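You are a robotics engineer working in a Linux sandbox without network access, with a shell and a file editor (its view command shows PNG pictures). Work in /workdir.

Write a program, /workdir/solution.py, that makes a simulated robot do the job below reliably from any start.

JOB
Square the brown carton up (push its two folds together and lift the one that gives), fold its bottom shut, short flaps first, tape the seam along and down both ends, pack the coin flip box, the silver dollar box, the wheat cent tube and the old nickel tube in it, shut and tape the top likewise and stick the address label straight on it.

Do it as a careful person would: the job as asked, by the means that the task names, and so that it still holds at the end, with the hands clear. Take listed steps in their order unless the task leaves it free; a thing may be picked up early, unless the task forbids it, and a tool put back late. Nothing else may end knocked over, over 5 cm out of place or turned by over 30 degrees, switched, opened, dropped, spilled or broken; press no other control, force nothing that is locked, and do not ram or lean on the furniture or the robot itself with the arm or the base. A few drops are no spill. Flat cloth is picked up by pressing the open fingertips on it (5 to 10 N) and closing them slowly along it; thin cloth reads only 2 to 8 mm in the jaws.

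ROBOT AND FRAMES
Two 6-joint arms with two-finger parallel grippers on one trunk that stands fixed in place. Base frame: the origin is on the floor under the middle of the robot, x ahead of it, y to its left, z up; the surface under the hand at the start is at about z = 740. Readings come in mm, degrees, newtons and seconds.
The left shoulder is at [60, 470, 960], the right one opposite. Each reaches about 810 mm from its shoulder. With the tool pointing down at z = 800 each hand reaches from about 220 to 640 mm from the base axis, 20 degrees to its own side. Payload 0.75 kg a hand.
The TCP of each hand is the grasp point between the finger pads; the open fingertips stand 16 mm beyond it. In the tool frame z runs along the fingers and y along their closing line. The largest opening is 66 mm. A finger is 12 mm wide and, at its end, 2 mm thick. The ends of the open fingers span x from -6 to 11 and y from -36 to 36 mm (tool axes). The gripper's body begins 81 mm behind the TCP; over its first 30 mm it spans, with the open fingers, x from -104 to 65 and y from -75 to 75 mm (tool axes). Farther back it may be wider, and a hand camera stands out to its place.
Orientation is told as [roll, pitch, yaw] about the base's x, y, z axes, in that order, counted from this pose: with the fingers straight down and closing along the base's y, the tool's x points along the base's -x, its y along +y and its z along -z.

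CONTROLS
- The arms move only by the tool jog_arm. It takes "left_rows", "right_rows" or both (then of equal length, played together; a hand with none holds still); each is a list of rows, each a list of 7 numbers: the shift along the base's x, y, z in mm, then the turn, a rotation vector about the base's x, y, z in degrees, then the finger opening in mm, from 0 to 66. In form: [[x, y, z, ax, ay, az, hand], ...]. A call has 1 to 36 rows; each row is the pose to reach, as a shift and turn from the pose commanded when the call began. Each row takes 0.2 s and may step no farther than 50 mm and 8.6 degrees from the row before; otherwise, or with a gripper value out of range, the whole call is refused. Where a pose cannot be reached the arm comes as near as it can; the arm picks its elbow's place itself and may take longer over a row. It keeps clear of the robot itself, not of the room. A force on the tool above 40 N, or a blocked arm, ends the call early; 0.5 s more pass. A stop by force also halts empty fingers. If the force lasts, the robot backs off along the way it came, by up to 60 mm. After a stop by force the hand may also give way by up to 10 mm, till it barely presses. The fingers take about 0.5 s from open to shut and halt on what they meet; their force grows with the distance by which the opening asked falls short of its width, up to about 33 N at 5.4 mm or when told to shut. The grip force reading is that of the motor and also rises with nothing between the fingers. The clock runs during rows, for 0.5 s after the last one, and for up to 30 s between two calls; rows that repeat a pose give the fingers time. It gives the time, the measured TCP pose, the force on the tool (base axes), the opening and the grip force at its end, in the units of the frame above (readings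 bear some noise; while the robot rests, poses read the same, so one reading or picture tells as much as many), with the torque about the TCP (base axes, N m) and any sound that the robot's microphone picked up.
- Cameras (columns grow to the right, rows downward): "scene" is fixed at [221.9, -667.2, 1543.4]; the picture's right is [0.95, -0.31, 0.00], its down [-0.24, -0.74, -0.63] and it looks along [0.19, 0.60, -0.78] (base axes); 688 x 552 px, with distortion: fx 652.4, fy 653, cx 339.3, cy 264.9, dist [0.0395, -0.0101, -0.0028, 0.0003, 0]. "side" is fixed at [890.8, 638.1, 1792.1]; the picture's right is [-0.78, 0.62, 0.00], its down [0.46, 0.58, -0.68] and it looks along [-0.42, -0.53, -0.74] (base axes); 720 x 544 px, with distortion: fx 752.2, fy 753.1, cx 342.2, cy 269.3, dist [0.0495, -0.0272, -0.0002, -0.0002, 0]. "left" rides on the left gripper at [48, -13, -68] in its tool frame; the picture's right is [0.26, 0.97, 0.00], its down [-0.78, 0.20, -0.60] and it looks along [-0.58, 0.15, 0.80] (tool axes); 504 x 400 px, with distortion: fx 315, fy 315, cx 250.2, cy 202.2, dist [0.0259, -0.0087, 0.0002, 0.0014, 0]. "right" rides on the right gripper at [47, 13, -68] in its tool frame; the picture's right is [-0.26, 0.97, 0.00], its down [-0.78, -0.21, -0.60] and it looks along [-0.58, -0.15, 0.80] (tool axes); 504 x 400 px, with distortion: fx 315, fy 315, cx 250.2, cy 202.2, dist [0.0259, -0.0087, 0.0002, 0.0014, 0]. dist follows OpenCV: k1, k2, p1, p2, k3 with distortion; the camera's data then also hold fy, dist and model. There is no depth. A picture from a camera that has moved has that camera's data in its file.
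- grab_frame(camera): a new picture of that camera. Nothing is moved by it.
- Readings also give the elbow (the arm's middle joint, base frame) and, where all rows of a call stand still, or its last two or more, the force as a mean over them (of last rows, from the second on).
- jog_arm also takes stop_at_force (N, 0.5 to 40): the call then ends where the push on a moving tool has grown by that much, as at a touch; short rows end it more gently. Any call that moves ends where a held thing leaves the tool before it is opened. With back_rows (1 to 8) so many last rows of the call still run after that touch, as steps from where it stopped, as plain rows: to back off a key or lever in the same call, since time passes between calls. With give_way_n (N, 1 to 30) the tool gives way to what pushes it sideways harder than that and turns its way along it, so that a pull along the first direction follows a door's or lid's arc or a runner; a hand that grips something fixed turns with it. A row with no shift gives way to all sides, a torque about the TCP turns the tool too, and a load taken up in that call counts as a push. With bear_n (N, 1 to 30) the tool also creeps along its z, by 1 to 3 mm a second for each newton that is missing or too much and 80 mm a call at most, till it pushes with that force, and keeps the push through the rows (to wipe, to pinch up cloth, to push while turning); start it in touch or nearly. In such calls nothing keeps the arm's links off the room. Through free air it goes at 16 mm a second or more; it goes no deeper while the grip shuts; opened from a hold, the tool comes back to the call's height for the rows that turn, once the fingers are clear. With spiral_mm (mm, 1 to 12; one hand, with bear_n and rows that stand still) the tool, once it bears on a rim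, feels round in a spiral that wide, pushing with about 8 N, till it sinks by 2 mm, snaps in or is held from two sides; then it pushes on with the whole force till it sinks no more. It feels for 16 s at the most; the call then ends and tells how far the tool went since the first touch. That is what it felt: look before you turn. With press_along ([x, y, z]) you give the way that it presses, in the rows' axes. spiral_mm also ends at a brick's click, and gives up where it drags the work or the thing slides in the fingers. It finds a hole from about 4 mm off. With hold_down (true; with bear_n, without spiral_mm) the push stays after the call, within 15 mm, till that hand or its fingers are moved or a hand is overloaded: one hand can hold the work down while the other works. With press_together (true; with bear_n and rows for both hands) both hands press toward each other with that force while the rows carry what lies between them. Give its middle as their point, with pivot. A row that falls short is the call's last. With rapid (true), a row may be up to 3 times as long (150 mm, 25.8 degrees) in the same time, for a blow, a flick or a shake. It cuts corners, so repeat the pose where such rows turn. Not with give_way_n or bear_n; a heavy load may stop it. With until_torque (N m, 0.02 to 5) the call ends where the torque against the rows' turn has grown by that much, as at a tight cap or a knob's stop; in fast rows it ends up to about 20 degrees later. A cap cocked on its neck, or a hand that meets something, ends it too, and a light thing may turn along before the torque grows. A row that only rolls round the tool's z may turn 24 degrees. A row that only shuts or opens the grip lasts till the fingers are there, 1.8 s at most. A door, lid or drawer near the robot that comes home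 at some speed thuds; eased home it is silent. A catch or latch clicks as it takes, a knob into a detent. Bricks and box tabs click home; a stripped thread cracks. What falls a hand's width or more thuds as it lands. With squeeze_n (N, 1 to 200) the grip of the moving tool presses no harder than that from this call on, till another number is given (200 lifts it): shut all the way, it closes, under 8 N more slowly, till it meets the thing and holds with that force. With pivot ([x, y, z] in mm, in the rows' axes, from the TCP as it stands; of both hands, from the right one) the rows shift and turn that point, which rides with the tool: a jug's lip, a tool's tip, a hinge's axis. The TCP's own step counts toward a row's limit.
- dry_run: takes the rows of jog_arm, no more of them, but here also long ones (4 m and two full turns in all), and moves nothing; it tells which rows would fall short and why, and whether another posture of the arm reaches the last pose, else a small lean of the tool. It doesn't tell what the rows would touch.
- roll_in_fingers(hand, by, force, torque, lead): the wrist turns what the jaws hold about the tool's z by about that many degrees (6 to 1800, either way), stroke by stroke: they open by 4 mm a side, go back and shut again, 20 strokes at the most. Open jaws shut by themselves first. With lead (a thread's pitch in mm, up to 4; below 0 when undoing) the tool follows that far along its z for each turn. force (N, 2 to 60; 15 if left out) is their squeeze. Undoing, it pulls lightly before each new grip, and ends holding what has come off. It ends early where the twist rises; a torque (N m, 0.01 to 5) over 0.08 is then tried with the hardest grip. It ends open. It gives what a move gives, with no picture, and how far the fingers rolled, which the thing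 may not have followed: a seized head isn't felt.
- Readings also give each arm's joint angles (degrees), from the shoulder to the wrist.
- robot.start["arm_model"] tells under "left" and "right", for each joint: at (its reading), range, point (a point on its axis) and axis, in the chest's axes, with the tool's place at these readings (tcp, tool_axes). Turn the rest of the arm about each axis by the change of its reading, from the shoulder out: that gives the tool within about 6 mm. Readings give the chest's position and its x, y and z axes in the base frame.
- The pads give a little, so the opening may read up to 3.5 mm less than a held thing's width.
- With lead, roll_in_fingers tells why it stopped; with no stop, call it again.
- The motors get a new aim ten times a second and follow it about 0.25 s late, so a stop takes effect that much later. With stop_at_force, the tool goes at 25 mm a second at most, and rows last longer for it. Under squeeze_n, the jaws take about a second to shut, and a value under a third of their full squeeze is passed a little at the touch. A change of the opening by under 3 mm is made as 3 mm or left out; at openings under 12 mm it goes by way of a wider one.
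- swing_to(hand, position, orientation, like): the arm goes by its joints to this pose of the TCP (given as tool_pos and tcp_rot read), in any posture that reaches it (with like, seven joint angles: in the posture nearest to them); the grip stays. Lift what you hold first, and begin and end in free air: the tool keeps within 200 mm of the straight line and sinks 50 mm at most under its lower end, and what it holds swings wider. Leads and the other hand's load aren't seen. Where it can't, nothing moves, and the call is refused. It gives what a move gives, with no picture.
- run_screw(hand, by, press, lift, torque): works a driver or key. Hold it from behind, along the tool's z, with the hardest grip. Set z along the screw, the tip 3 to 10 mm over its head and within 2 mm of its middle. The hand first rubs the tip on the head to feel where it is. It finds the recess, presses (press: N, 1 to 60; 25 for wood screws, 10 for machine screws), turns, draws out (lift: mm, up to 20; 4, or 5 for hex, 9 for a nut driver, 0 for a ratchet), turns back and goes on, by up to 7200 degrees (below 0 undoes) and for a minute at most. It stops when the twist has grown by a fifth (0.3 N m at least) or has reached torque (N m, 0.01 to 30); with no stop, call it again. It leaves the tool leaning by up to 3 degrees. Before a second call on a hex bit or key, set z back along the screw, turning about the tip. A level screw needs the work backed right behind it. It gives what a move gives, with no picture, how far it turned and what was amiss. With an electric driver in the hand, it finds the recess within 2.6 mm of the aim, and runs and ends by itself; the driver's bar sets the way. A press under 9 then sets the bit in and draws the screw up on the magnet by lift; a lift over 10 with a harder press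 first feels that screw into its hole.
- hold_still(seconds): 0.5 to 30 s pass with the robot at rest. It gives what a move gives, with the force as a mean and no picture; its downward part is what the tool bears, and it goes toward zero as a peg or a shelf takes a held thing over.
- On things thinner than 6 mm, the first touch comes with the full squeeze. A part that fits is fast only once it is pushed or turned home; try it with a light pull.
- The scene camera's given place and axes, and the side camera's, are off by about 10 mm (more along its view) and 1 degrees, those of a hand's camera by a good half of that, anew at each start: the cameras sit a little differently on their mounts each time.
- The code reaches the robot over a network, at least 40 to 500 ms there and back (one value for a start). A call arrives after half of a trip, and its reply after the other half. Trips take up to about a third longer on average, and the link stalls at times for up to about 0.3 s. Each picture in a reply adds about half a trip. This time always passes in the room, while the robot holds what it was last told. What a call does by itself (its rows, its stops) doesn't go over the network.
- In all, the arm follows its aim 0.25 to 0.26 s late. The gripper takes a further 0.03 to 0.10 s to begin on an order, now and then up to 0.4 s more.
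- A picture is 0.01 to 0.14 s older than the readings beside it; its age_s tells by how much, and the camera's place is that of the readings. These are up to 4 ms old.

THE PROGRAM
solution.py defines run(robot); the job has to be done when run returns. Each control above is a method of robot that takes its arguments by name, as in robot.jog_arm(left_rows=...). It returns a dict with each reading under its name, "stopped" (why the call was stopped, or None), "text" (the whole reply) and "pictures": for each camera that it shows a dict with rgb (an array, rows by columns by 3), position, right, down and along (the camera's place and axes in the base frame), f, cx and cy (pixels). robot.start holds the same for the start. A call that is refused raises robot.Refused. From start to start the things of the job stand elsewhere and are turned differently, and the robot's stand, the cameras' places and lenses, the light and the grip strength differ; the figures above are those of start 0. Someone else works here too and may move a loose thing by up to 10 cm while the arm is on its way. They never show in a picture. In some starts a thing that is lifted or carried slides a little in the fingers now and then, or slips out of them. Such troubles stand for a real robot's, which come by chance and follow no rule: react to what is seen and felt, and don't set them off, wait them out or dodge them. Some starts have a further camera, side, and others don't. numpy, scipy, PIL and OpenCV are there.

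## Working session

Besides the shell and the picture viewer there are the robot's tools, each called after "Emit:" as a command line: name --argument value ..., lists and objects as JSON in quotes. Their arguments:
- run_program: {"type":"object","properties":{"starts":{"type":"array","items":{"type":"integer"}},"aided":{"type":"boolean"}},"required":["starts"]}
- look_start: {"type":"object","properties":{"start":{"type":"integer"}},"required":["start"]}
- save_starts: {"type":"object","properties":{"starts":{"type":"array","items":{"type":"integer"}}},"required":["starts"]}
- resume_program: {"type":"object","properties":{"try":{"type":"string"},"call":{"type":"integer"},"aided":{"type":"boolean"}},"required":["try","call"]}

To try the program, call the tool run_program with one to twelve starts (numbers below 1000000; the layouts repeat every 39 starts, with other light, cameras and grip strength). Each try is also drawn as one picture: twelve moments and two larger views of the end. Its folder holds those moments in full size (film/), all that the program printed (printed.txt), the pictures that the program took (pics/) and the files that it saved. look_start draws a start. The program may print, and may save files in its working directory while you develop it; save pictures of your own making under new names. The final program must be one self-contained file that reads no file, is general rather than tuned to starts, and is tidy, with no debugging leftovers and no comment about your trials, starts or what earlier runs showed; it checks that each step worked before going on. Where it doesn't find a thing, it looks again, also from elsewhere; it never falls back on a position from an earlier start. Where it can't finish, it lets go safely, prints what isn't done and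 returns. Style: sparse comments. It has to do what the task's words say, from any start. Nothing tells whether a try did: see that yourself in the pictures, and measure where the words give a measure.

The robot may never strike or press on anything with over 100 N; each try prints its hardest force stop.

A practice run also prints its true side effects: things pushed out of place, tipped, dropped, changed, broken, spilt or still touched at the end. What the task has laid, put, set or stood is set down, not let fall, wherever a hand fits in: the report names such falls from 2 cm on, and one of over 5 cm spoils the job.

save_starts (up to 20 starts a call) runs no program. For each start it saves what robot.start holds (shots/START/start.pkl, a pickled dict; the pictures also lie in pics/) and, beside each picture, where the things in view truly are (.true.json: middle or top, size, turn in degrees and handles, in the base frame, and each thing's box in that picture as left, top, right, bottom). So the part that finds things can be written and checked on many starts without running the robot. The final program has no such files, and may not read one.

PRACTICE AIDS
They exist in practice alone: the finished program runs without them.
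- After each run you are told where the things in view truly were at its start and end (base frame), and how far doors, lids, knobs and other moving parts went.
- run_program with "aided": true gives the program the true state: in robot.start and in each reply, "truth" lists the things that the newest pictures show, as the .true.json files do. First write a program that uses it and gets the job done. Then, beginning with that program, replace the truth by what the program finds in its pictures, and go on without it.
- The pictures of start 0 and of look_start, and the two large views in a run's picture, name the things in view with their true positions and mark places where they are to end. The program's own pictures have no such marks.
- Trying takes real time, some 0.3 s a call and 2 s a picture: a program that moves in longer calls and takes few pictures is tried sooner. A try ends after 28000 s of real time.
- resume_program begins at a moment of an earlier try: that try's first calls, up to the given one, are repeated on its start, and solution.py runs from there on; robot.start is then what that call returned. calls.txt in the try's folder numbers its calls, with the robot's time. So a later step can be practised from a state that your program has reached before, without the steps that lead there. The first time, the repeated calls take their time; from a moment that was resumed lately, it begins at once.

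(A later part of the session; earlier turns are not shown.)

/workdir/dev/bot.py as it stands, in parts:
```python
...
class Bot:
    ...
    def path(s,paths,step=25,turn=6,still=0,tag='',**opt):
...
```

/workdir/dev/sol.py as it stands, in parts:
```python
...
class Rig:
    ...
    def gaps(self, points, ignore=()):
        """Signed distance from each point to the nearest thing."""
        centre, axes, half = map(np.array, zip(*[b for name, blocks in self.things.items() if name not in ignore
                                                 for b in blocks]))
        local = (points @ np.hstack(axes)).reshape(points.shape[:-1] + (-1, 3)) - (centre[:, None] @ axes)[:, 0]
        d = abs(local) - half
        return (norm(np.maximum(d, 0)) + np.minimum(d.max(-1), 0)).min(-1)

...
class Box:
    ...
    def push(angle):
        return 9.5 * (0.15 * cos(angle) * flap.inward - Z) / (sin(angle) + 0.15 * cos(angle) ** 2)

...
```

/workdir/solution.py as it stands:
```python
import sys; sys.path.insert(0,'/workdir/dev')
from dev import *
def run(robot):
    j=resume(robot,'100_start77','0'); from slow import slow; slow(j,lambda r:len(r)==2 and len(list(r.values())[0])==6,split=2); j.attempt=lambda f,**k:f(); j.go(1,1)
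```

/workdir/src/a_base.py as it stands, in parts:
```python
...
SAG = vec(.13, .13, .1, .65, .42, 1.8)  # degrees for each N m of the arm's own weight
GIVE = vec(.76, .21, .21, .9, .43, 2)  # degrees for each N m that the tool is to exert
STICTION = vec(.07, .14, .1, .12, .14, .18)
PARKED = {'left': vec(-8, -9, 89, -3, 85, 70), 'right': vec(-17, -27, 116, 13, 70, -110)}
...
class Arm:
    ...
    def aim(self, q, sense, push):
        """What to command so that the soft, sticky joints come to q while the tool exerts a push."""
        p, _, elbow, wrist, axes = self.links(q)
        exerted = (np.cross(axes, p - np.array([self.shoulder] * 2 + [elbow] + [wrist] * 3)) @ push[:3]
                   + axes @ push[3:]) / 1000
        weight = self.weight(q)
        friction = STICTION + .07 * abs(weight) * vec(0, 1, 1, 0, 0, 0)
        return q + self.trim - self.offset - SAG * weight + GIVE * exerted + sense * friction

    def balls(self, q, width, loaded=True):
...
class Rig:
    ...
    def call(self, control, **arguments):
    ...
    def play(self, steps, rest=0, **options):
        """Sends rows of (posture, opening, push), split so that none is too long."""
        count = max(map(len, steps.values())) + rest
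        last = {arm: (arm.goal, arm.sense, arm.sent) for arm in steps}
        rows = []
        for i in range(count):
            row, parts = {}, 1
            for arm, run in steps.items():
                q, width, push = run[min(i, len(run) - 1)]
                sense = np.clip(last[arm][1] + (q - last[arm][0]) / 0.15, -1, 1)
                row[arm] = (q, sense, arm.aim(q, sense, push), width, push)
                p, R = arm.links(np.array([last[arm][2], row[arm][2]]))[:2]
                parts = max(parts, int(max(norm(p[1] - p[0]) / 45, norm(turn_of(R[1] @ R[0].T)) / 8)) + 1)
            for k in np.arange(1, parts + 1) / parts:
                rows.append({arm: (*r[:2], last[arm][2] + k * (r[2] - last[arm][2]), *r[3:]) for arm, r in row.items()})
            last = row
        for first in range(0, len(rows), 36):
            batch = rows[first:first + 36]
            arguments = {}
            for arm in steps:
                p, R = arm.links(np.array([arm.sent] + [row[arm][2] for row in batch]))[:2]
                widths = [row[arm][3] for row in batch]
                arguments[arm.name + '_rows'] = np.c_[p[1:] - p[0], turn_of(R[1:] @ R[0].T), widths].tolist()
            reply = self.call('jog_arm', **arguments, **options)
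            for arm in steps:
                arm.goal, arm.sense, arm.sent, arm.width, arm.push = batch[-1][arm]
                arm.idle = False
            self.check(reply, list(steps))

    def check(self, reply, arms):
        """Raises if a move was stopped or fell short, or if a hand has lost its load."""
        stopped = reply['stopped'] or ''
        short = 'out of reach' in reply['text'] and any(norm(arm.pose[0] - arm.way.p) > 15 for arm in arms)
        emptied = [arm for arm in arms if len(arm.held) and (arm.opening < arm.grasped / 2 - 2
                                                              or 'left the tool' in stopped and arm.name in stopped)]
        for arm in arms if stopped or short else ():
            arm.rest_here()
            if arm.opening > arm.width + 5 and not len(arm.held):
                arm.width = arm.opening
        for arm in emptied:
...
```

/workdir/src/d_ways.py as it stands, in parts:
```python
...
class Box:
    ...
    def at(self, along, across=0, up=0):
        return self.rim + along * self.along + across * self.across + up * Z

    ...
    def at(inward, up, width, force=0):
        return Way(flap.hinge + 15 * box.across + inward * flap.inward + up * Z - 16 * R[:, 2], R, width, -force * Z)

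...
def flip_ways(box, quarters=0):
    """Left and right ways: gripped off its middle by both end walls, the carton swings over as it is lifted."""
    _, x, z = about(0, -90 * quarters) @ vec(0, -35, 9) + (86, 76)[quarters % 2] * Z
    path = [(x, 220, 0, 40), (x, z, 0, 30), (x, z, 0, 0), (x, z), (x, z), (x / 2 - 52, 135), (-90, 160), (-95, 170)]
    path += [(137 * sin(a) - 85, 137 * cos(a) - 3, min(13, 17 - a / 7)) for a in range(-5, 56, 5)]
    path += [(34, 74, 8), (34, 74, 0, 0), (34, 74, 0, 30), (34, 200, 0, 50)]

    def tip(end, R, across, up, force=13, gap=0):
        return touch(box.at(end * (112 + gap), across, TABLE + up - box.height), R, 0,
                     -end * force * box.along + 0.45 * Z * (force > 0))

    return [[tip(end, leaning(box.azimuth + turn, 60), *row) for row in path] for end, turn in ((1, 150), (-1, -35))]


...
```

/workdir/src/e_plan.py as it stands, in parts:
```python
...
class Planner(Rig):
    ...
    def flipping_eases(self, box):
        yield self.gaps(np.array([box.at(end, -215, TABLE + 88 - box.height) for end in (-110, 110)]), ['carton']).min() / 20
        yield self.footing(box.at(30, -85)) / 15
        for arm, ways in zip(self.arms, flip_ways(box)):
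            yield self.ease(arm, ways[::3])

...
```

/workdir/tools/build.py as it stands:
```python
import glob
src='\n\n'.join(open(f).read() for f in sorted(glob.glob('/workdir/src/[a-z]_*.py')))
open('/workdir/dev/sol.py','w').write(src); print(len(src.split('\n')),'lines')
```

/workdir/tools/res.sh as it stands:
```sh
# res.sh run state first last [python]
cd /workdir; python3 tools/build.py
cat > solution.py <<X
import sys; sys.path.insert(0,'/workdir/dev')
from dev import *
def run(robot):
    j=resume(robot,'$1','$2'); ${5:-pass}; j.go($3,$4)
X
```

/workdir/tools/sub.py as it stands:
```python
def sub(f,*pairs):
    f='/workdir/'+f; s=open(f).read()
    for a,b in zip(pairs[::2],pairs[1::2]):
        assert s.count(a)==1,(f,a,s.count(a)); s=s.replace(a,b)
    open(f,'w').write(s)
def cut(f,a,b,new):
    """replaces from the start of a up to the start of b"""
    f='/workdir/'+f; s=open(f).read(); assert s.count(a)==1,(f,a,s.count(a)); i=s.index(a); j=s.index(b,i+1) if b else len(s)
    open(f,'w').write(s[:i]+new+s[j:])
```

```bash
cd /workdir; cp -r src /tmp/src_bak7; python3 - <<'E'
import sys; sys.path.insert(0,'tools')
from sub import *
sub('src/a_base.py',
"""        return q + self.trim - self.offset - SAG * weight + GIVE * exerted + sense * friction
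""","""        given = GIVE * exerted / max(1, abs(GIVE * exerted)[0] / MOST_GIVE)
        return q + self.trim - self.offset - SAG * weight + given + sense * friction
""",
"""STICTION = vec""","""MOST_GIVE = 6.5  # degrees at the shoulder; much more counts as a blocked arm
STICTION = vec""",
"""            reply = self.call('jog_arm', **arguments, **options)
""","""            resting = {arm: arm.read for arm in self.arms if arm not in steps}
            reply = self.call('jog_arm', **arguments, **options)
""",
"""            self.check(reply, list(steps))
""","""            try:
                self.check(reply, list(steps))
            finally:
                for arm in resting if reply['stopped'] else ():
                    self.press_on(arm, resting[arm])

    def press_on(self, arm, read):
        \"\"\"A stop of one arm also sets the other one's command back to where that stood.\"\"\"
        arm.sent, arm.in_step = read, False
        if arm.push.any():
            self.play({arm: [(arm.goal, arm.width, arm.push)]}, rest=1)
""")
E
cat runs/100_start87/out.txt | cut -c1-220 | sed -n 20,80p
```

```text
#135 box [ 431.9 -179.8  118.1   92.6   61.5  108.4   -1.8   -6.8] m23 true l64(-1,-4,0) r110(2,-4,0) n-1(1,-2,0) f-1(0,-6,0)
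#139 STOP stopped in row 3 (right hand): the held thing left the tool; the commanded pose is now the measured one
#146 box [ 423.9 -167.   117.2   92.    78.3   89.5   -2.3   -5.9] m23 true l80(-0,-4,0) r91(3,-4,0) n-1(1,-2,0) f-1(1,-5,0)
#158 box [ 428.5 -173.4  121.    92.2   77.9   88.2   -2.3   -5.6] m24 true l80(-0,-4,0) r91(4,-3,0) n-2(1,-2,0) f-1(2,-6,0)
#184 box [ 429.  -173.   120.8   89.8   89.2   90.   -23.6   87.3] m23 true l91(-4,-5,0) r91(-1,-4,0) n90(-2,-2,0) f90(-4,-6,0)
  TROUBLE shut_long_flaps a long flap stands open
#197 box [ 425.6 -167.6  120.2   88.7   92.6   89.6  -23.6   49. ] m17 true l88(1,-5,0) r91(5,-6,0) n53(3,-3,0) f53(3,-7,0)
  TROUBLE shut_long_flaps the flap is not between the fingers
#215 box [ 425.4 -167.7  120.4   88.5   93.7   86.2  -23.9   49.2] m17 true l88(1,-5,0) r91(5,-5,0) n53(3,-3,0) f53(4,-7,0)
  TROUBLE shut_long_flaps the flap is not between the fingers
#234 box [ 425.5 -167.   120.3   88.3   94.6   86.9  -24.1   49.3] m17 true l88(2,-5,0) r91(5,-5,0) n53(3,-3,0) f53(5,-6,0)
  TROUBLE shut_long_flaps the flap is not between the fingers
save(str(i)); say(f'== {i} {step.__name__} done, real {time.time()-t0:.0f}')
                    ~~~~^^
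  File "/workdir/dev/sol.py", line 2137, in close
    self.attempt(self.hold_seam if held else self.shut_long_flaps, tries=4, then=self.look_again)
    ~~~~~~~~~~~~^^^^^^^^^^^^^^^^^^^^^^^^^^^^^^^^^^^^^^^^^^^^^^^^^^^^^^^^^^^^^^^^^^^^^^^^^^^^^^^^^
  File "/workdir/dev/sol.py", line 1802, in attempt
    return step(*arguments)
  File "/workdir/dev/sol.py", line 2017, in shut_long_flaps
    self.pinch(left, pinch)
    ~~~~~~~~~~^^^^^^^^^^^^^
  File "/workdir/dev/sol.py", line 1845, in pinch
    raise Failed('the flap is not between the fingers')
sol.Failed: the flap is not between the fingers

doubts [] times {'swing_to': [6.0, 5.0, 6.0, 0.0], 'jog_arm': [157.0, 517.0, 571.0, 336.0], 'grab_frame': [77.0, 83.0, 0.0, 0.0]}
```

```bash
cd /workdir; cat runs/100_start56/out.txt | cut -c1-220 | sed -n 8,90p
```

```text
#48 wheat cent tube [353.4 231.7   6.1 746.4  85.   28.   28. ] m29 err [ 1.4  0.7  1.1 -1.6] 
#48 coin flip box [409.   92.3  95.1 747.3  70.   54.   40. ] m44 err [ 1.   0.3  0.1 -0.7] 
#48 silver dollar box [317.8  84.3   6.  747.4  54.   54.   26. ] m41 err [ 0.8  0.3  1.  -0.6] 
SAVED 0 call 48 t 99.6 == 0 survey done, real 435
#53 carton [ 355.5 -261.1 -102.3] m21 err [ 1.1  0.2 -0.3] 
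#60 carton [ 370.9 -271.9 -102.6] m18 err [0.8 1.1 0.4] 
#68 carton [ 371.2 -270.6 -102.3] m17 err [1.1 2.5 0.7] 
  buckle [30. 24. 63.] 4 real 3.8   opened [-18.1 -84.6 123.4] [-0.4 -1.4 -0.2]
#82 sleeve [ 392.  -193.7  -99.5   80.3] true m21 ([390.0, -197.0, 742.0], -101.0, 0) 81.0 99.0 81.0
#99 box [ 371.3 -215.   117.3  101.6    1.1   -2.3    1.    -3.6] m24 true l0(0,-1,0) r1(4,0,0) n0(0,1,0) f0(4,-2,0)
SAVED 1 call 99 t 262.8 == 1 square_up done, real 213
#118 box [ 364.4 -199.7  118.    91.6   -0.6   59.3    0.1   -3.9] m24 true l-1(0,1,0) r63(3,-2,0) n0(1,2,0) f0(2,-3,0)
#129 box [ 366.9 -197.9  117.8   92.1   61.4   59.7   -2.4   -3.2] m28 true l63(-0,2,0) r62(3,1,0) n-1(1,3,0) f-0(1,-1,0)
#133 STOP stopped in row 2 (right hand): the held thing left the tool; the commanded pose is now the measured one
#140 box [ 372.4 -209.3  118.2   92.4   59.9   72.3   -2.    -3.5] m29 true l63(-1,1,0) r75(3,1,0) n-1(1,3,0) f-0(1,-1,0)
#144 STOP stopped in row 4 (right hand): the held thing left the tool; the commanded pose is now the measured one
#151 box [ 366.7 -196.   118.    92.1   93.1   71.8   -2.4   -3.9] m26 true l97(-0,1,0) r75(4,0,0) n-1(1,2,0) f-0(1,-1,0)
#155 STOP stopped in row 9 (right hand): the held thing left the tool; the commanded pose is now the measured one
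#162 box [ 370.9 -206.2  118.5   91.5   80.2   96.    -2.3   -3. ] m29 true l82(-0,1,0) r98(3,0,0) n-1(0,3,0) f-0(2,-2,0)
#190 box [ 369.6 -208.7  117.5   91.3   94.    91.6   87.7   88.2] m25 true l90(-4,-1,0) r90(-0,0,0) n90(0,2,0) f90(-4,-2,0)
#195 gun [ 313.9 -623.4   15.6] m43 err [5.9 0.6 0.6] 
  grip r 22.0 9.2N   grip r 21.7 32.1N   gun in hand [-9.5 44.2] 33.422535
   true gun tilt (88, 0)
  heard 6 0
  at left wall err [2.9 3.  3. ] 211
  heard 11 0
  heard 12 1
#221 gun [ 322.2 -623.1   16.4] m42 err [5.2 0.9 1.4] 
#228 box [ 369.3 -204.4  117.8   89.7   90.    90.    90.    90. ] m31 true l90(1,1,0) r90(4,2,0) n90(2,3,0) f90(2,-0,0)
  tape [15. 12. 13. 13.]
  tape [88. 85. 87. 85. 86. 87. 84. 84. 85. 86. 86. 86. 85. 86. 86. 87. 88. 87. 88. 87. 87.]
  tape [93. 87. 85. 85.]
SAVED 2 call 230 t 593.6 == 2 close done, real 409
#245 roll 0 [ 414.  -178.4  116.1   90.    90.    90.    90.    90. ] m6 true l90(-0,2,0) r90(4,1,0) n90(3,4,0) f90(1,-0,0)
  TROUBLE flip the carton has not turned over
#255 roll 0 [ 414.5 -177.6  116.6   90.    90.    90.    90.    90. ] m5 true l90(0,1,0) r90(4,3,0) n90(3,4,0) f90(2,0,0)
#264 box [ 369.8 -199.3  116.4   89.7   90.    90.    90.    90. ] m31 true l90(1,1,0) r90(4,3,0) n90(2,4,0) f90(3,-0,0)
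#279 roll 1 [ 399.4 -185.2  114.    90.    90.    90.    90.    90. ] m13 true l90(-1,-82,89) r90(3,-80,89) f90(3,-10,17)
  TROUBLE flip the carton has not turned over
#289 roll 1 [ 399.6 -184.4  114.2   90.    90.    90.    90.    90. ] m12 true l90(0,-82,89) f90(4,-9,17)
#304 roll 1 [ 399.8 -184.1  114.5   90.    90.    90.    90.    90. ] m13 true l90(1,-82,89) f90(4,-9,17)
  TROUBLE flip the carton has not turned over
#314 roll 1 [ 399.8 -184.2  114.5   90.    90.    90.    90.    90. ] m13 true l90(1,-82,89) f90(4,-9,17)
#329 roll 1 [ 400.  -184.   114.1   90.    90.    90.    90.    90. ] m13 true l90(1,-82,89) f90(4,-9,17)
  TROUBLE flip the carton has not turned over
#339 roll 1 [ 400.5 -184.2  114.2   90.    90.    90.    90.    90. ] m13 true l90(1,-81,89) f90(3,-8,17)
#354 roll 1 [ 399.8 -184.2  114.6   90.    90.    90.    90.    90. ] m13 true l90(1,-81,89) f90(3,-9,17)
  TROUBLE flip the carton has not turned over
Traceback (most recent call last):
  File "/workdir/dev/dev.py", line 83, in go
    t0=time.time(); step(); s.save(str(i)); say(f'== {i} {step.__name__} done, real {time.time()-t0:.0f}')
                    ~~~~^^
  File "/workdir/dev/sol.py", line 2167, in turn_over
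    self.attempt(self.flip, tries=5, then=self.see_roll)
    ~~~~~~~~~~~~^^^^^^^^^^^^^^^^^^^^^^^^^^^^^^^^^^^^^^^^
  File "/workdir/dev/sol.py", line 1802, in attempt
    return step(*arguments)
  File "/workdir/dev/sol.py", line 2164, in flip
    raise Failed('the carton has not turned over')
sol.Failed: the carton has not turned over

doubts [] times {'swing_to': [5.0, 6.0, 5.0, 0.0], 'jog_arm': [229.0, 924.0, 991.0, 631.0], 'grab_frame': [120.0, 128.0, 0.0, 0.0]}
```

```bash
cd /workdir; cat dev/slow.py; cat tools/ws.py; cat runs/100_start56/out.txt | cut -c1-220 | sed -n 1,8p; ls runs/100_start56 runs/100_start56/film | head -50
```

```text
from dev import *
def slow(j,when,cams=('scene','right'),split=1,stop=True):
    """splits the chosen move_both into single legs and looks after each"""
    mb=j.move_both
    def mid(a,b,k): return Way(a.p+k*(b.p-a.p),turned(k*turn_of(b.R@a.R.T))@a.R,b.width,wrench(a.push)+k*(wrench(b.push)-wrench(a.push)))
    def move_both(runs,**k):
        if not when(runs): return mb(runs,**k)
        pickle.dump(j.state(),open('st_p.pkl','wb')); say('SAVED p',j.n)
        n=len(list(runs.values())[0]); j.watch=cams
        for i in range(n):
            at={a:a.way for a in runs}
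            for s in range(1,split+1):
                mb({a:[mid(at[a],w[i],s/split)] for a,w in runs.items()},**dict(k,rest=k.get('rest',1) if i==n-1 and s==split else 0))
                say('    leg',i,*[f'{a.name[0]} err {a.pose[0]-a.way.p} dq {a.q-a.goal} q {a.q.round()}' for a in runs])
        j.watch=()
        if stop: raise KeyError('enough')
    j.move_both=move_both
"""ws.py run pattern [x y w]: montage of watch pictures"""
import sys,glob,cv2,numpy as np
fs=sorted(glob.glob(f'/workdir/runs/{sys.argv[1]}/w_{sys.argv[2]}.jpg'))[:15]; ims=[]
for f in fs:
    im=cv2.imread(f)
    if sys.argv[3:]: x,y,w=map(int,sys.argv[3:6]); im=im[y:y+w*4//5,x:x+w]
    im=cv2.resize(im,(400,320),interpolation=cv2.INTER_CUBIC); cv2.putText(im,f.split('w_')[-1][:-4],(4,14),0,.5,(0,255,255),1); ims.append(im)
while len(ims)%3: ims.append(0*ims[0])
cv2.imwrite('/workdir/v/a.jpg',np.vstack([np.hstack(ims[i:i+3]) for i in range(0,len(ims),3)]))
#48 table edge [179.4  -0.2   0.3] m42 err  
#48 leaflet [ 535.6 -210.6  -12. ] m53 err [0.6 1.6 0. ] 
#48 carton [ 356.  -261.2 -102.1] m18 err [ 1.6  0.2 -0.1] 
#48 gun [ 312.2 -623.6   15.8] m42 err [4.2 0.4 0.8] 
#48 feeder [526.9 125.1 -29.1] m49 err [-0.1  1.1 -0.1] 
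#48 board [359.3 150.   94.9] m37 err [ 0.3 -0.  -0.1] 
#48 old nickel tube [358.1 171.9   5.  747.3  85.   28.   28. ] m36 err [ 0.1  0.9  0.  -0.7] 
#48 wheat cent tube [353.4 231.7   6.1 746.4  85.   28.   28. ] m29 err [ 1.4  0.7  1.1 -1.6] 
runs/100_start56:
calls.txt
film
film.png
log.pkl
out.txt
pics
printed.txt
rests.pkl
shots.pkl
solution.py
st_0.pkl
st_1.pkl
st_2.pkl

runs/100_start56/film:
00_0s.png
01_48s.png
02_96s.png
03_178s.png
04_278s.png
05_374s.png
06_499s.png
07_589s.png
08_692s.png
09_812s.png
10_912s.png
11_998s.png
```

```bash
cd /workdir; sh tools/res.sh 100_start56 2 3 3 "from slow import slow; slow(j,lambda runs:len(runs)==2 and len(list(runs.values())[0])>10,('scene',))"; cat solution.py
```

```text
2355 lines
import sys; sys.path.insert(0,'/workdir/dev')
from dev import *
def run(robot):
    j=resume(robot,'100_start56','2'); from slow import slow; slow(j,lambda runs:len(runs)==2 and len(list(runs.values())[0])>10,('scene',)); j.go(3,3)
```

Emit:
resume_program --try "100_start56" --call 230 --aided true

```text
start 56: the program ran to its end; ended at 652 s after 51 calls; force stops 0; side effects: none; picture: runs/102_start56/film.png
truly, at the start (base frame, mm): brown carton middle [370.0, -188.0, 742.0], turned -102.0 degrees; coin flip box middle [408.0, 92.0, 768.0], turned -85.0 degrees; brown carton inside top [329.0, -179.0, 818.0], turned -102.0 degrees; silver dollar box middle [317.0, 84.0, 761.0], turned -85.0 degrees; wheat cent tube middle [352.0, 231.0, 762.0], turned -85.0 degrees; old nickel tube middle [358.0, 171.0, 762.0], turned -85.0 degrees; address label middle [527.0, 124.0, 815.0], turned -119.0 degrees; brown carton left wall middle [377.0, -154.0, 748.0], turned to 2.0 degrees (shut 90.0, open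 0.0); brown carton left top flap middle [458.0, -172.0, 748.0], turned to 0.0 degrees (shut 90.0, open 0.0); brown carton left bottom flap middle [297.0, -136.0, 748.0], turned to 0.0 degrees (shut 90.0, open 0.0); brown carton front top flap middle [454.0, -207.0, 742.0], turned to 0.0 degrees (shut 90.0, open 0.0); brown carton front bottom flap middle [286.0, -170.0, 742.0], turned to 0.0 degrees (shut 90.0, open 0.0); brown carton back wall middle [338.0, -335.0, 751.0], turned to 178.0 degrees (shut 90.0, open 0.0); goods board middle [359.0, 150.0, 744.0], turned -85.0 degrees; brown carton back top flap middle [422.0, -353.0, 751.0], turned to 0.0 degrees (shut 90.0, open 0.0); carton leaflet middle [628.0, -232.0, 873.0], turned -102.0 degrees
truly, at the end (base frame, mm): brown carton middle [482.0, -145.0, 864.0], turned 116.0 degrees; coin flip box middle [408.0, 92.0, 768.0], turned -85.0 degrees; brown carton inside top [413.0, -179.0, 906.0], turned 116.0 degrees; silver dollar box middle [317.0, 84.0, 761.0], turned -85.0 degrees; wheat cent tube middle [352.0, 231.0, 762.0], turned -85.0 degrees; old nickel tube middle [358.0, 171.0, 762.0], turned -85.0 degrees; address label middle [527.0, 124.0, 815.0], turned -119.0 degrees; brown carton right wall middle [364.0, -80.0, 864.0], turned to 90.8 degrees (shut 90.0, open 0.0); brown carton left wall middle [463.0, -280.0, 864.0], turned to 90.8 degrees (shut 90.0, open 0.0); brown carton left bottom flap middle [446.0, -246.0, 908.0], turned to 89.9 degrees (shut 90.0, open 0.0); brown carton right bottom flap middle [382.0, -114.0, 908.0], turned to 89.9 degrees (shut 90.0, open 0.0); brown carton right top flap middle [365.0, -80.0, 782.0], turned to 0.0 degrees (shut 90.0, open 0.0); brown carton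 back bottom flap middle [380.0, -198.0, 912.0], turned to 89.8 degrees (shut 90.0, open 0.0); brown carton left top flap middle [463.0, -280.0, 782.0], turned to 1.5 degrees (shut 90.0, open 0.0); brown carton front bottom flap middle [448.0, -162.0, 912.0], turned to 90.2 degrees (shut 90.0, open 0.0); brown carton back wall middle [345.0, -215.0, 864.0], turned to 89.2 degrees (shut 90.0, open 0.0)
truly, parts that move: brown carton left wall turns from 90 (shut) to 0 (open) degrees: 2 at the start, 2 to 135 on the way, 90.8 at the end; brown carton left top flap turns from 90 (shut) to 0 (open) degrees: 0 at the start, 0 to 1.6 on the way, 1.5 at the end; brown carton left bottom flap turns from 90 (shut) to 0 (open) degrees: 0 at the start, -1.6 to 153.4 on the way, 89.9 at the end; brown carton front top flap turns from 90 (shut) to 0 (open) degrees: 0 at the start, 0 to 3.8 on the way, 1.2 at the end; brown carton front bottom flap turns from 90 (shut) to 0 (open) degrees: 0 at the start, -0.6 to 90.3 on the way, 90.2 at the end; brown carton back wall turns from 90 (shut) to 0 (open) degrees: 178 at the start, 45 to 178 on the way, 89.2 at the end; brown carton back top flap turns from 90 (shut) to 0 (open) degrees: 0 at the start, -2.5 to 1.8 on the way, -1 at the end; brown carton back bottom flap turns from 90 (shut) to 0 (open) degrees: 0 at the start, -6.3 to 90.3 on the way, 89.8 at the end
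```

```bash
cd /workdir; cat runs/102_start56/out.txt | cut -c1-260; python3 tools/ws.py 102_start56 '*_scene' 150 80 400
```

```text
SAVED p 235
#236 l [ 287.8 -103.5  837.2] w0.0 F[-4.2  6.7  1.7] r [ 389.8 -337.1  838.9] w0.0 F[ 4.8 -1.6 -3.4] ([436.0, -169.0, 864.0], 117.0, 90) r91 l91 rt-0 lt-0 rb90 lb90 b89 bt0 bb90
    leg 0 l err [ 1.   1.8 -1.5] dq [ 0.2  0.   0.4 -0.8  0.1  1.1] q [ -60.   42.   91. -107.   29.  127.] r err [ 1.3 -1.1  0.2] dq [-0.2 -0.1  0.   0.2 -0.2 -0.2] q [  -7.   24.  130.   76.   63. -151.]
#238 l [ 287.8 -106.2  837.7] w0.0 F[-8.3 14.4  1. ] r [ 390.9 -338.1  839.8] w0.0 F[  8.8 -13.1  -2.2] ([438.0, -171.0, 864.0], 117.0, 90) r91 l91 rt-0 lt-0 rb90 lb90 b89 bt0 bb90
    leg 1 l err [ 1.  -0.9 -1. ] dq [-0.   0.2 -0.3 -0.1 -0.2  0.6] q [ -60.   42.   91. -106.   29.  126.] r err [ 2.4 -2.1  1.1] dq [-0.3 -0.3  0.1  0.5 -0.3 -0.4] q [  -7.   24.  130.   77.   63. -151.]
#240 l [ 287.8 -106.3  837.7] w0.0 F[-7.3 14.7  1.9] r [ 391.  -338.2  840. ] w0.0 F[ 10.5 -14.2  -2.2] ([438.0, -171.0, 864.0], 117.0, 90) r91 l91 rt-0 lt-0 rb90 lb90 b89 bt0 bb90
    leg 2 l err [ 1. -1. -1.] dq [-0.   0.3 -0.3 -0.3 -0.1  0.6] q [ -60.   42.   91. -106.   29.  126.] r err [ 2.5 -2.2  1.3] dq [-0.3 -0.3  0.2  0.6 -0.4 -0.4] q [  -7.   24.  130.   77.   63. -151.]
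#242 l [ 257.1 -116.2  874.1] w0.0 F[-3.3  5.9 -4.8] r [ 356.6 -350.1  879.3] w0.0 F[ 10.1 -13.6  -2.8] ([409.0, -183.0, 855.0], 115.0, 66) r91 l91 rt-0 lt-0 rb90 lb90 b89 bt0 bb90
    leg 3 l err [ 1.1  0.3 -4.6] dq [ 0.   0.5 -0.1 -0.3 -0.3  0.2] q [ -64.   37.   92. -101.   25.  117.] r err [ 1.9 -1.5  0.6] dq [-0.2 -0.1 -0.2  0.1 -0.1 -0.1] q [ -11.   13.  137.   72.   65. -147.]
#244 l [ 244.1 -122.   894.8] w0.0 F[-4.5 13.1 -5.2] r [ 337.4 -358.3  904.3] w0.0 F[  9.3 -12.8  -1.5] ([393.0, -194.0, 870.0], 114.0, 63) r91 l91 rt-0 lt-0 rb90 lb90 b89 bt1 bb90
    leg 4 l err [ 6.3  3.7 -8.8] dq [ 0.6  0.6  0.2  0.  -0.2  0.1] q [-66.  34.  92. -95.  23. 110.] r err [ 1.  -0.5  0.6] dq [-0.  -0.1 -0.1  0.  -0.  -0.1] q [ -13.    6.  140.   68.   68. -143.]
#246 l [ 238.9 -124.4  904. ] w0.0 F[-4.9 13.9 -5.3] r [ 333.  -360.7  914.1] w0.0 F[  9.7 -12.9  -1.6] ([389.0, -195.0, 890.0], 114.0, 68) r91 l91 rt-0 lt-0 rb90 lb90 b89 bt1 bb90
    leg 5 l err [ 5.6  3.6 -9.6] dq [ 0.5  0.7  0.3 -0.1 -0.2  0.4] q [-66.  33.  91. -92.  22. 106.] r err [ 1.  -0.6  0.5] dq [-0.1 -0.  -0.1  0.1 -0.  -0.3] q [ -14.    3.  140.   67.   69. -141.]
#248 l [ 238.2 -127.6  877.8] w0.0 F[-5.  12.4  2.1] r [ 333.  -363.9  879.8] w0.0 F[  6.3 -14.    3.5] ([393.0, -201.0, 844.0], 112.0, 60) r91 l91 rt-0 lt-0 lb90 rb90 b89 bt2 bb90
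    leg 6 l err [6.6 1.2 0.6] dq [ 0.5 -0.  -0.3  1.5 -0.4 -1. ] q [ -66.   37.   91. -102.   23.  118.] r err [ 2.8 -2.9  2.6] dq [-0.6 -0.4 -0.2  0.1  0.2  0.1] q [ -15.   10.  141.   70.   67. -150.]
#250 l [ 239.3 -126.   878.3] w0.0 F[-3.5  6.1  0. ] r [ 341.4 -358.6  878.2] w0.0 F[  3.8 -11.5   0.5] ([394.0, -192.0, 850.0], 115.0, 64) r91 l91 rt-0 lt-0 rb90 lb90 b89 bt2 bb90
    leg 7 l err [-3.  -2.6  0.7] dq [-0.4  0.1 -0.4  0.4 -0.1 -0.2] q [ -66.   37.   91. -102.   24.  118.] r err [ 0.6 -3.   0.5] dq [-0.7 -0.1  0.2  0.1  0.1  0.1] q [ -13.   12.  140.   71.   66. -149.]
#252 l [ 247.5 -121.   877.2] w0.0 F[-3.5  5.8  0.1] r [ 351.4 -352.9  877.5] w0.0 F[  3.9 -11.1   1.9] ([404.0, -186.0, 852.0], 115.0, 66) r91 l91 rt-0 lt-0 rb90 lb90 b89 bt2 bb90
    leg 8 l err [-5.4 -2.9  0.1] dq [-0.7  0.  -0.1 -0.3 -0.6  0.2] q [ -65.   37.   92. -102.   25.  118.] r err [-0.  -2.7  0.4] dq [-0.7 -0.1  0.3  0.1  0.1  0. ] q [ -12.   13.  138.   72.   66. -148.]
#254 l [ 261.7 -114.6  877.5] w0.0 F[-5.9 10.4  4. ] r [ 362.7 -347.5  876.8] w0.0 F[  3.7 -12.2   1. ] ([417.0, -181.0, 851.0], 115.0, 65) r91 l91 rt-0 lt-0 rb90 lb90 b89 bt2 bb90
    leg 9 l err [-1.8 -1.9  2. ] dq [-0.2 -0.  -0.2 -0.3  0.   0.3] q [ -63.   37.   92. -101.   26.  118.] r err [ 0.6 -2.8  1.2] dq [-0.7 -0.2  0.3  0.3  0.2  0.2] q [ -10.   14.  136.   73.   65. -147.]
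#256 l [ 271.2 -108.8  874.6] w0.0 F[-6.4 11.1  2. ] r [ 372.7 -341.9  874. ] w0.0 F[  1.7 -12.1   2.2] ([428.0, -175.0, 854.0], 115.0, 68) r91 l91 rt-0 lt-0 rb90 lb90 b89 bt2 bb90
    leg 10 l err [-2.7 -1.4  1.6] dq [-0.3 -0.2 -0.1  0.2 -0.2 -0.4] q [-61.  37.  92. -99.  27. 118.] r err [ 0.3 -2.4  1. ] dq [-0.5 -0.2  0.3  0.3  0.1  0.2] q [  -9.   16.  134.   74.   65. -146.]
#258 l [ 283.1 -103.1  870.7] w0.0 F[-7.8 13.4  1.7] r [ 382.3 -336.7  870.4] w0.0 F[  2.2 -11.2   1.2] ([439.0, -170.0, 857.0], 114.0, 71) r91 l91 rt-0 lt-0 rb90 lb90 b89 bt2 bb90
    leg 11 l err [-0.9 -0.9  1.3] dq [-0.1 -0.1 -0.1  0.1 -0.1  0.3] q [-60.  38.  92. -99.  29. 119.] r err [-0.3 -2.4  1. ] dq [-0.5 -0.2  0.3  0.2  0.2 -0.2] q [  -7.   17.  132.   75.   64. -146.]
#260 l [291.7 -99.2 865.2] w0.0 F[-8.3 15.7  2.2] r [ 392.4 -332.3  865.9] w0.0 F[  3.4 -12.    1.3] ([449.0, -165.0, 859.0], 115.0, 75) r91 l91 rt-0 lt-0 rb90 lb90 b89 bt2 bb90
    leg 12 l err [-2.2 -2.   0.4] dq [-0.3  0.1 -0.2 -0.1 -0.2  0.6] q [-59.  38.  91. -99.  30. 120.] r err [-0.  -3.   1.1] dq [-0.6 -0.3  0.4  0.3  0.1 -0.2] q [  -6.   19.  130.   76.   64. -145.]
#262 l [303.4 -93.1 860.2] w0.0 F[-8.9 14.9  2.4] r [ 401.7 -327.7  860.2] w0.0 F[  2.9 -11.1   1.7] ([458.0, -160.0, 862.0], 115.0, 79) r91 l91 rt-0 lt-0 rb90 lb90 b89 bt2 bb90
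    leg 13 l err [ 0.1 -0.8  0.9] dq [-0.1 -0.1  0.  -0.6 -0.3  0.9] q [-57.  39.  91. -99.  31. 121.] r err [-0.2 -3.2  0.9] dq [-0.6 -0.2  0.3  0.1  0.2 -0. ] q [  -5.   21.  128.   76.   63. -145.]
#264 l [312.3 -88.  853.9] w0.0 F[-8.8 13.7  3.2] r [ 410.9 -322.3  853.6] w0.0 F[  2.5 -10.5   0.9] ([465.0, -155.0, 863.0], 115.0, 83) r91 l91 rt-0 lt-0 rb90 lb90 b89 bt2 bb90
    leg 14 l err [ 0.  -0.2  1. ] dq [-0.1 -0.2  0.1 -0.2 -0.4  0.4] q [-56.  40.  91. -99.  32. 121.] r err [ 0.1 -2.4  0.7] dq [-0.5 -0.   0.1 -0.   0.3  0.1] q [  -4.   23.  126.   77.   63. -145.]
#266 l [321.5 -83.5 845.7] w0.0 F[-8.  14.1  3.1] r [ 418.8 -318.4  846.1] w0.0 F[ 2.7 -9.8  1.9] ([472.0, -152.0, 865.0], 115.0, 88) r91 l91 rt-0 lt-0 rb90 lb90 b89 bt2 bb90
    leg 15 l err [ 0.7 -0.   0.1] dq [-0.1 -0.1  0.1 -0.2 -0.5  0.3] q [-55.  41.  91. -99.  32. 122.] r err [-0.5 -2.8  0.4] dq [-0.5  0.   0.  -0.3  0.4  0.3] q [  -3.   26.  124.   77.   62. -145.]
#268 l [328.7 -80.4 838.3] w0.0 F[-8.7 14.4  2.2] r [ 428.  -314.4  839.1] w0.0 F[  1.6 -10.3   3. ] ([478.0, -148.0, 864.0], 116.0, 90) r91 l91 rt-0 lt-0 rb90 lb90 b89 bt-0 bb90
    leg 16 l err [ 0.1 -0.9  0.8] dq [-0.2 -0.1 -0.1 -0.1 -0.4  0.1] q [-54.  42.  90. -99.  33. 123.] r err [ 0.8 -2.8  1.6] dq [-0.4 -0.3  0.1 -0.2  0.1  0.3] q [  -3.   28.  122.   78.   62. -145.]
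#270 l [336.  -75.8 829.9] w0.0 F[-8.  13.   3.1] r [ 435.  -310.   831.2] w0.0 F[ 0.4 -9.6  4.6] ([481.0, -145.0, 864.0], 116.0, 90) r91 l91 rt-0 lt-0 rb90 lb90 b89 bt-0 bb90
    leg 17 l err [ 0.2 -0.   1.1] dq [-0.  -0.2  0.1  0.2 -0.2 -0.1] q [-53.  44.  90. -99.  34. 124.] r err [ 0.6 -2.1  2.5] dq [-0.4 -0.3 -0.1 -0.4  0.3  0.5] q [  -2.   30.  120.   79.   61. -145.]
#272 l [338.4 -76.6 825. ] w0.0 F[-10.3  15.2   8.3] r [ 443.  -306.6  823.2] w0.0 F[ 0.9 -7.8  4.7] ([482.0, -145.0, 864.0], 116.0, 90) r91 rt0 l91 lt1 rb90 lb90 b89 bt-0 bb90
    leg 18 l err [-3.9 -4.1  5.8] dq [-0.5 -0.4 -0.2  0.1  0.1 -0. ] q [-52.  45.  89. -99.  35. 125.] r err [ 2.1 -1.9  4. ] dq [-0.4 -0.3 -0.2 -0.   0.5  0.5] q [  -1.   32.  118.   80.   61. -146.]
#274 l [340.  -76.5 824.9] w0.0 F[-9.4 13.4  6.6] r [ 448.6 -305.1  819.8] w0.0 F[ 0.9 -8.1  2.9] ([483.0, -145.0, 864.0], 116.0, 90) r91 lt2 rt0 l91 rb90 lb90 b89 bt-1 bb90
    leg 19 l err [-8.3 -7.1  7.2] dq [-1.  -0.5 -0.2 -0.2  0.3  0.1] q [-52.  45.  88. -99.  36. 125.] r err [ 1.7 -3.5  2.1] dq [-0.6 -0.3  0.1  0.   0.2  0.5] q [  -1.   33.  117.   80.   61. -145.]
#276 l [349.3 -70.2 818.7] w0.0 F[-1.6  4.2  1.7] r [ 449.2 -304.1  818.5] w0.0 F[-3.1 -0.6  2.4] ([482.0, -145.0, 864.0], 116.0, 90) rt0 lt2 r91 l91 rb90 lb90 bt-1 b89 bb90
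    leg 20 l err [ 1.  -0.8  1. ] dq [ 0.1  0.1 -0.4  0.1  0.3  0.1] q [-51.  46.  88. -99.  36. 125.] r err [ 2.3 -2.5  0.8] dq [-0.4 -0.  -0.1  0.2 -0.   0.4] q [  -1.   33.  117.   80.   61. -145.]
#278 l [335.2 -44.1 816.6] w0.0 F[ 3.  -4.5 -4. ] r [ 459.7 -327.2  817.9] w0.0 F[-2.8  0.7  2.4] ([482.0, -145.0, 864.0], 116.0, 90) rt0 lt2 l91 r91 lb90 rb90 bt-1 b89 bb90
    leg 21 l err [ 0.5 -1.4 -1. ] dq [-0.1  0.3 -0.4  0.3 -0.2 -0.2] q [ -50.   42.   96. -104.   37.  132.] r err [-0.8  1.1  0.2] dq [ 0.1 -0.1  0.2  0.2 -0.   0.1] q [  -4.   35.  114.   76.   63. -144.]
#280 l [325.2 -24.  940.2] w0.0 F[ 1.6 -1.  -2.4] r [ 469.2 -345.2  945. ] w0.0 F[ 2.5 -0.3 -3.7] ([482.0, -145.0, 864.0], 116.0, 90) r91 l91 lb90 rb90 rt0 bb90 lt2 fb90 b89
    leg 22 l err [-0.4  0.8 -3.5] dq [-0.1  0.1  0.3  0.1 -0.5 -0.4] q [-50.  24. 101. -84.  36. 107.] r err [-0.3  0.9  1.3] dq [ 0.1 -0.1 -0.   0.1  0.2  0. ] q [  -7.   18.  109.   66.   72. -123.]
p(); s.save(str(i)); say(f'== {i} {step.__name__} done, real {time.time()-t0:.0f}')
                    ~~~~^^
  File "/workdir/dev/sol.py", line 2180, in turn_over
    self.attempt(self.flip, tries=5, then=self.see_roll)
    ~~~~~~~~~~~~^^^^^^^^^^^^^^^^^^^^^^^^^^^^^^^^^^^^^^^^
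  File "/workdir/dev/sol.py", line 1815, in attempt
    return step(*arguments)
  File "/workdir/dev/sol.py", line 2173, in flip
    self.move_both({arm: run[2:] for arm, run in runs.items()}, step=9)
    ~~~~~~~~~~~~~~^^^^^^^^^^^^^^^^^^^^^^^^^^^^^^^^^^^^^^^^^^^^^^^^^^^^^
  File "/workdir/dev/slow.py", line 16, in move_both
    if stop: raise KeyError('enough')
             ^^^^^^^^^^^^^^^^^^^^^^^^
KeyError: 'enough'

doubts [] times {'jog_arm': [28.0, 45.0, 57.0, 23.0], 'grab_frame': [23.0, 22.0, 0.0, 0.0]}
```

View /workdir/v/a.jpg

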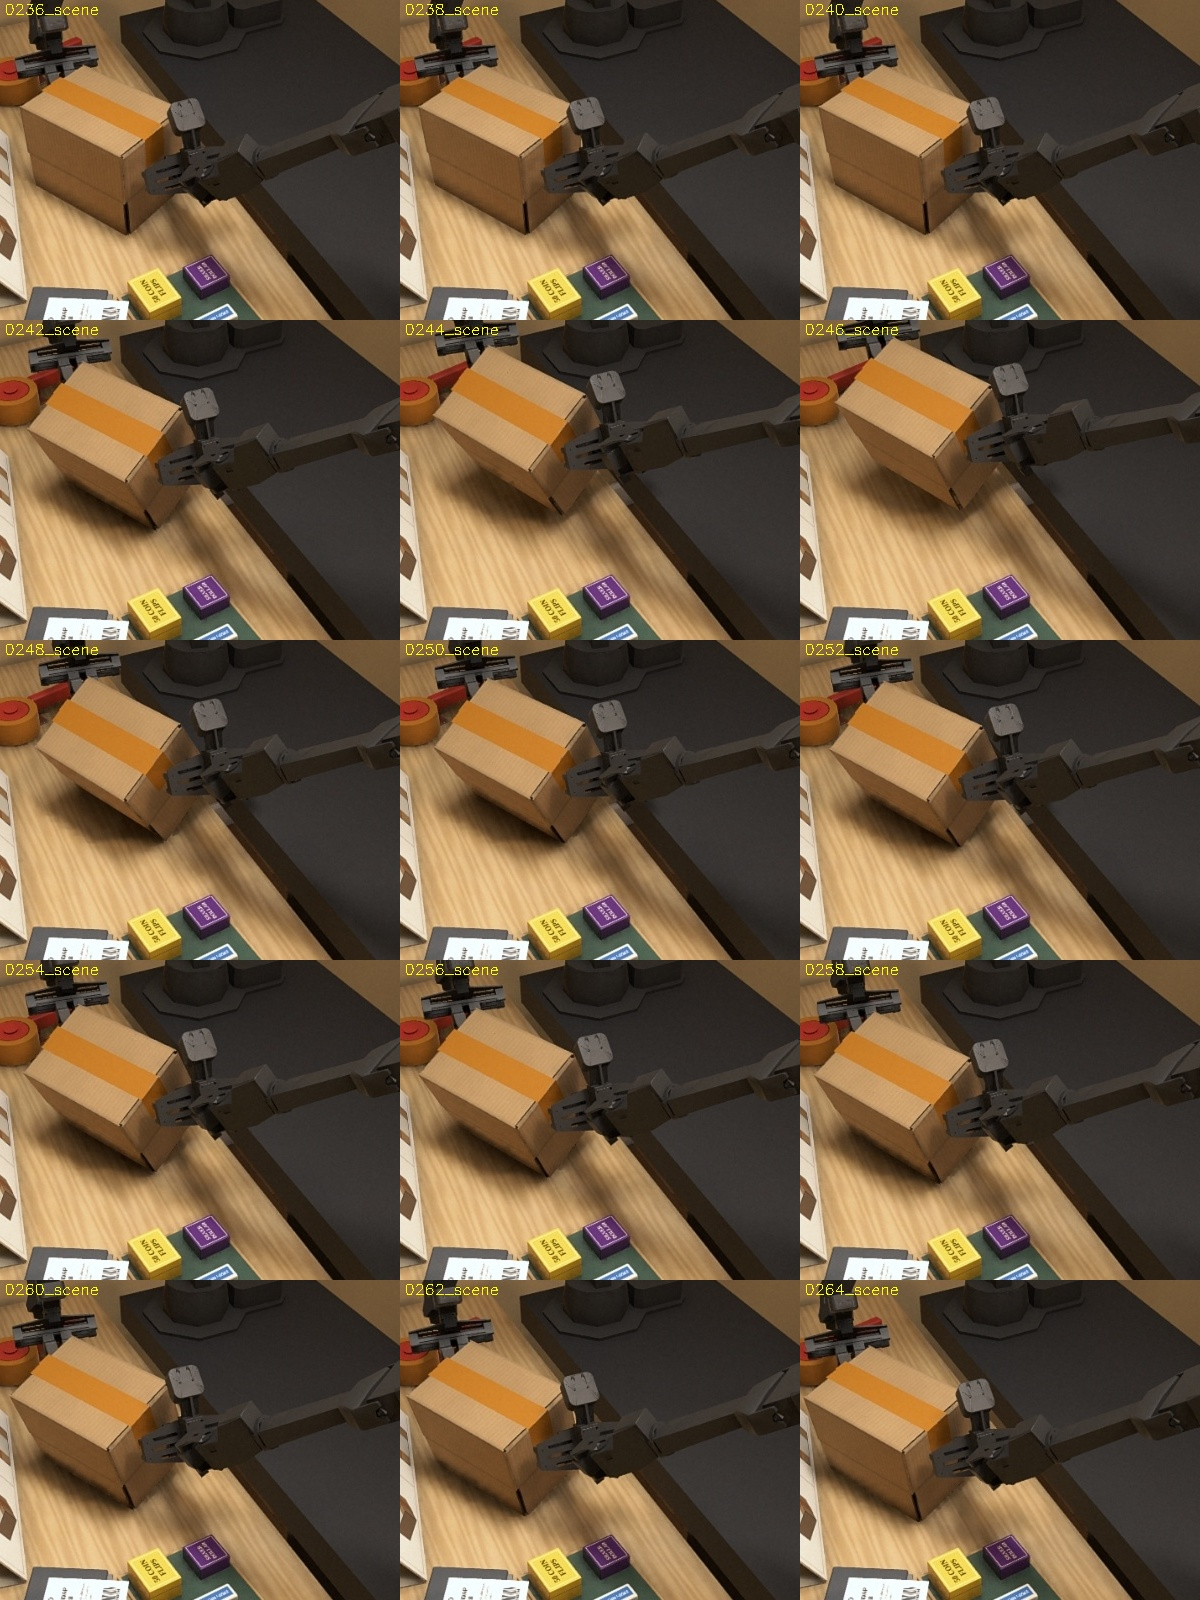

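```bash
cd /workdir; python3 - <<'E'
import sys; sys.path.insert(0,'tools')
from sub import *
sub('src/d_ways.py',"(x / 2 - 52, 135), (-90, 160), (-95, 170)]","(-10, 140), (-10, 190), (-90, 190)]")
sub('src/e_plan.py',"""        yield self.gaps(np.array([box.at(end, -215, TABLE + 88 - box.height) for end in (-110, 110)]), ['carton']).min() / 20
""","""        swept = np.array([box.at(end, -215, TABLE + 50 - box.height) for end in (-110, 110)])
        yield self.gaps(swept, ('table', 'carton')).min() / 80 + 0.7
""")
E
sh tools/res.sh 100_start56 2 3 3 "from slow import slow; slow(j,lambda runs:len(runs)==2 and len(list(runs.values())[0])>10,('scene',),stop=False)"
```

```text
2356 lines
```

Emit:
resume_program --try "100_start56" --call 230 --aided true

```text
start 56: the program ran to its end; ended at 669 s after 58 calls; force stops 0; side effects: none; picture: runs/103_start56/film.png
truly, at the start (base frame, mm): brown carton middle [370.0, -188.0, 742.0], turned -102.0 degrees; coin flip box middle [408.0, 92.0, 768.0], turned -85.0 degrees; brown carton inside top [329.0, -179.0, 818.0], turned -102.0 degrees; silver dollar box middle [317.0, 84.0, 761.0], turned -85.0 degrees; wheat cent tube middle [352.0, 231.0, 762.0], turned -85.0 degrees; old nickel tube middle [358.0, 171.0, 762.0], turned -85.0 degrees; address label middle [527.0, 124.0, 815.0], turned -119.0 degrees; brown carton left wall middle [377.0, -154.0, 748.0], turned to 2.0 degrees (shut 90.0, open 0.0); brown carton left top flap middle [458.0, -172.0, 748.0], turned to 0.0 degrees (shut 90.0, open 0.0); brown carton left bottom flap middle [297.0, -136.0, 748.0], turned to 0.0 degrees (shut 90.0, open 0.0); brown carton front top flap middle [454.0, -207.0, 742.0], turned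 to 0.0 degrees (shut 90.0, open 0.0); brown carton front bottom flap middle [286.0, -170.0, 742.0], turned to 0.0 degrees (shut 90.0, open 0.0); brown carton back wall middle [338.0, -335.0, 751.0], turned to 178.0 degrees (shut 90.0, open 0.0); goods board middle [359.0, 150.0, 744.0], turned -85.0 degrees; brown carton back top flap middle [422.0, -353.0, 751.0], turned to 0.0 degrees (shut 90.0, open 0.0); carton leaflet middle [628.0, -232.0, 873.0], turned -102.0 degrees
truly, at the end (base frame, mm): brown carton middle [302.0, -237.0, 790.0], turned 118.0 degrees; coin flip box middle [408.0, 92.0, 768.0], turned -85.0 degrees; brown carton inside top [370.0, -201.0, 748.0], turned 118.0 degrees; silver dollar box middle [317.0, 84.0, 761.0], turned -85.0 degrees; wheat cent tube middle [352.0, 231.0, 762.0], turned -85.0 degrees; old nickel tube middle [358.0, 171.0, 762.0], turned -85.0 degrees; address label middle [527.0, 124.0, 815.0], turned -119.0 degrees; brown carton front top flap middle [302.0, -237.0, 876.0], turned to 1.3 degrees (shut 90.0, open 0.0); brown carton right top flap middle [318.0, -104.0, 872.0], turned to 0.0 degrees (shut 90.0, open 0.0); brown carton left top flap middle [422.0, -301.0, 872.0], turned to 0.0 degrees (shut 90.0, open 0.0); brown carton back top flap middle [438.0, -168.0, 877.0], turned to 0.0 degrees (shut 90.0, open 0.0); brown carton right wall middle [318.0, -103.0, 790.0], turned to 90.8 degrees (shut 90.0, open 0.0); brown carton front bottom flap middle [336.0, -219.0, 742.0], turned to 90.2 degrees (shut 90.0, open 0.0); brown carton left wall middle [422.0, -301.0, 790.0], turned to 90.8 degrees (shut 90.0, open 0.0); brown carton right bottom flap middle [335.0, -138.0, 746.0], turned to 89.9 degrees (shut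 90.0, open 0.0); brown carton back wall middle [439.0, -168.0, 790.0], turned to 89.2 degrees (shut 90.0, open 0.0)
truly, parts that move: brown carton left wall turns from 90 (shut) to 0 (open) degrees: 2 at the start, 2 to 90.8 on the way, 90.8 at the end; brown carton left top flap turns from 90 (shut) to 0 (open) degrees: 0 at the start, 0 to 0 on the way, 0 at the end; brown carton left bottom flap turns from 90 (shut) to 0 (open) degrees: 0 at the start, 0 to 90 on the way, 89.9 at the end; brown carton front top flap turns from 90 (shut) to 0 (open) degrees: 0 at the start, 0 to 2 on the way, 1.3 at the end; brown carton front bottom flap turns from 90 (shut) to 0 (open) degrees: 0 at the start, 0 to 90.3 on the way, 90.2 at the end; brown carton back wall turns from 90 (shut) to 0 (open) degrees: 178 at the start, 89.2 to 178 on the way, 89.2 at the end; brown carton back top flap turns from 90 (shut) to 0 (open) degrees: 0 at the start, 0 to 0 on the way, 0 at the end; brown carton back bottom flap turns from 90 (shut) to 0 (open) degrees: 90.1 at the start, 89.9 to 90.1 on the way, 89.9 at the end
```

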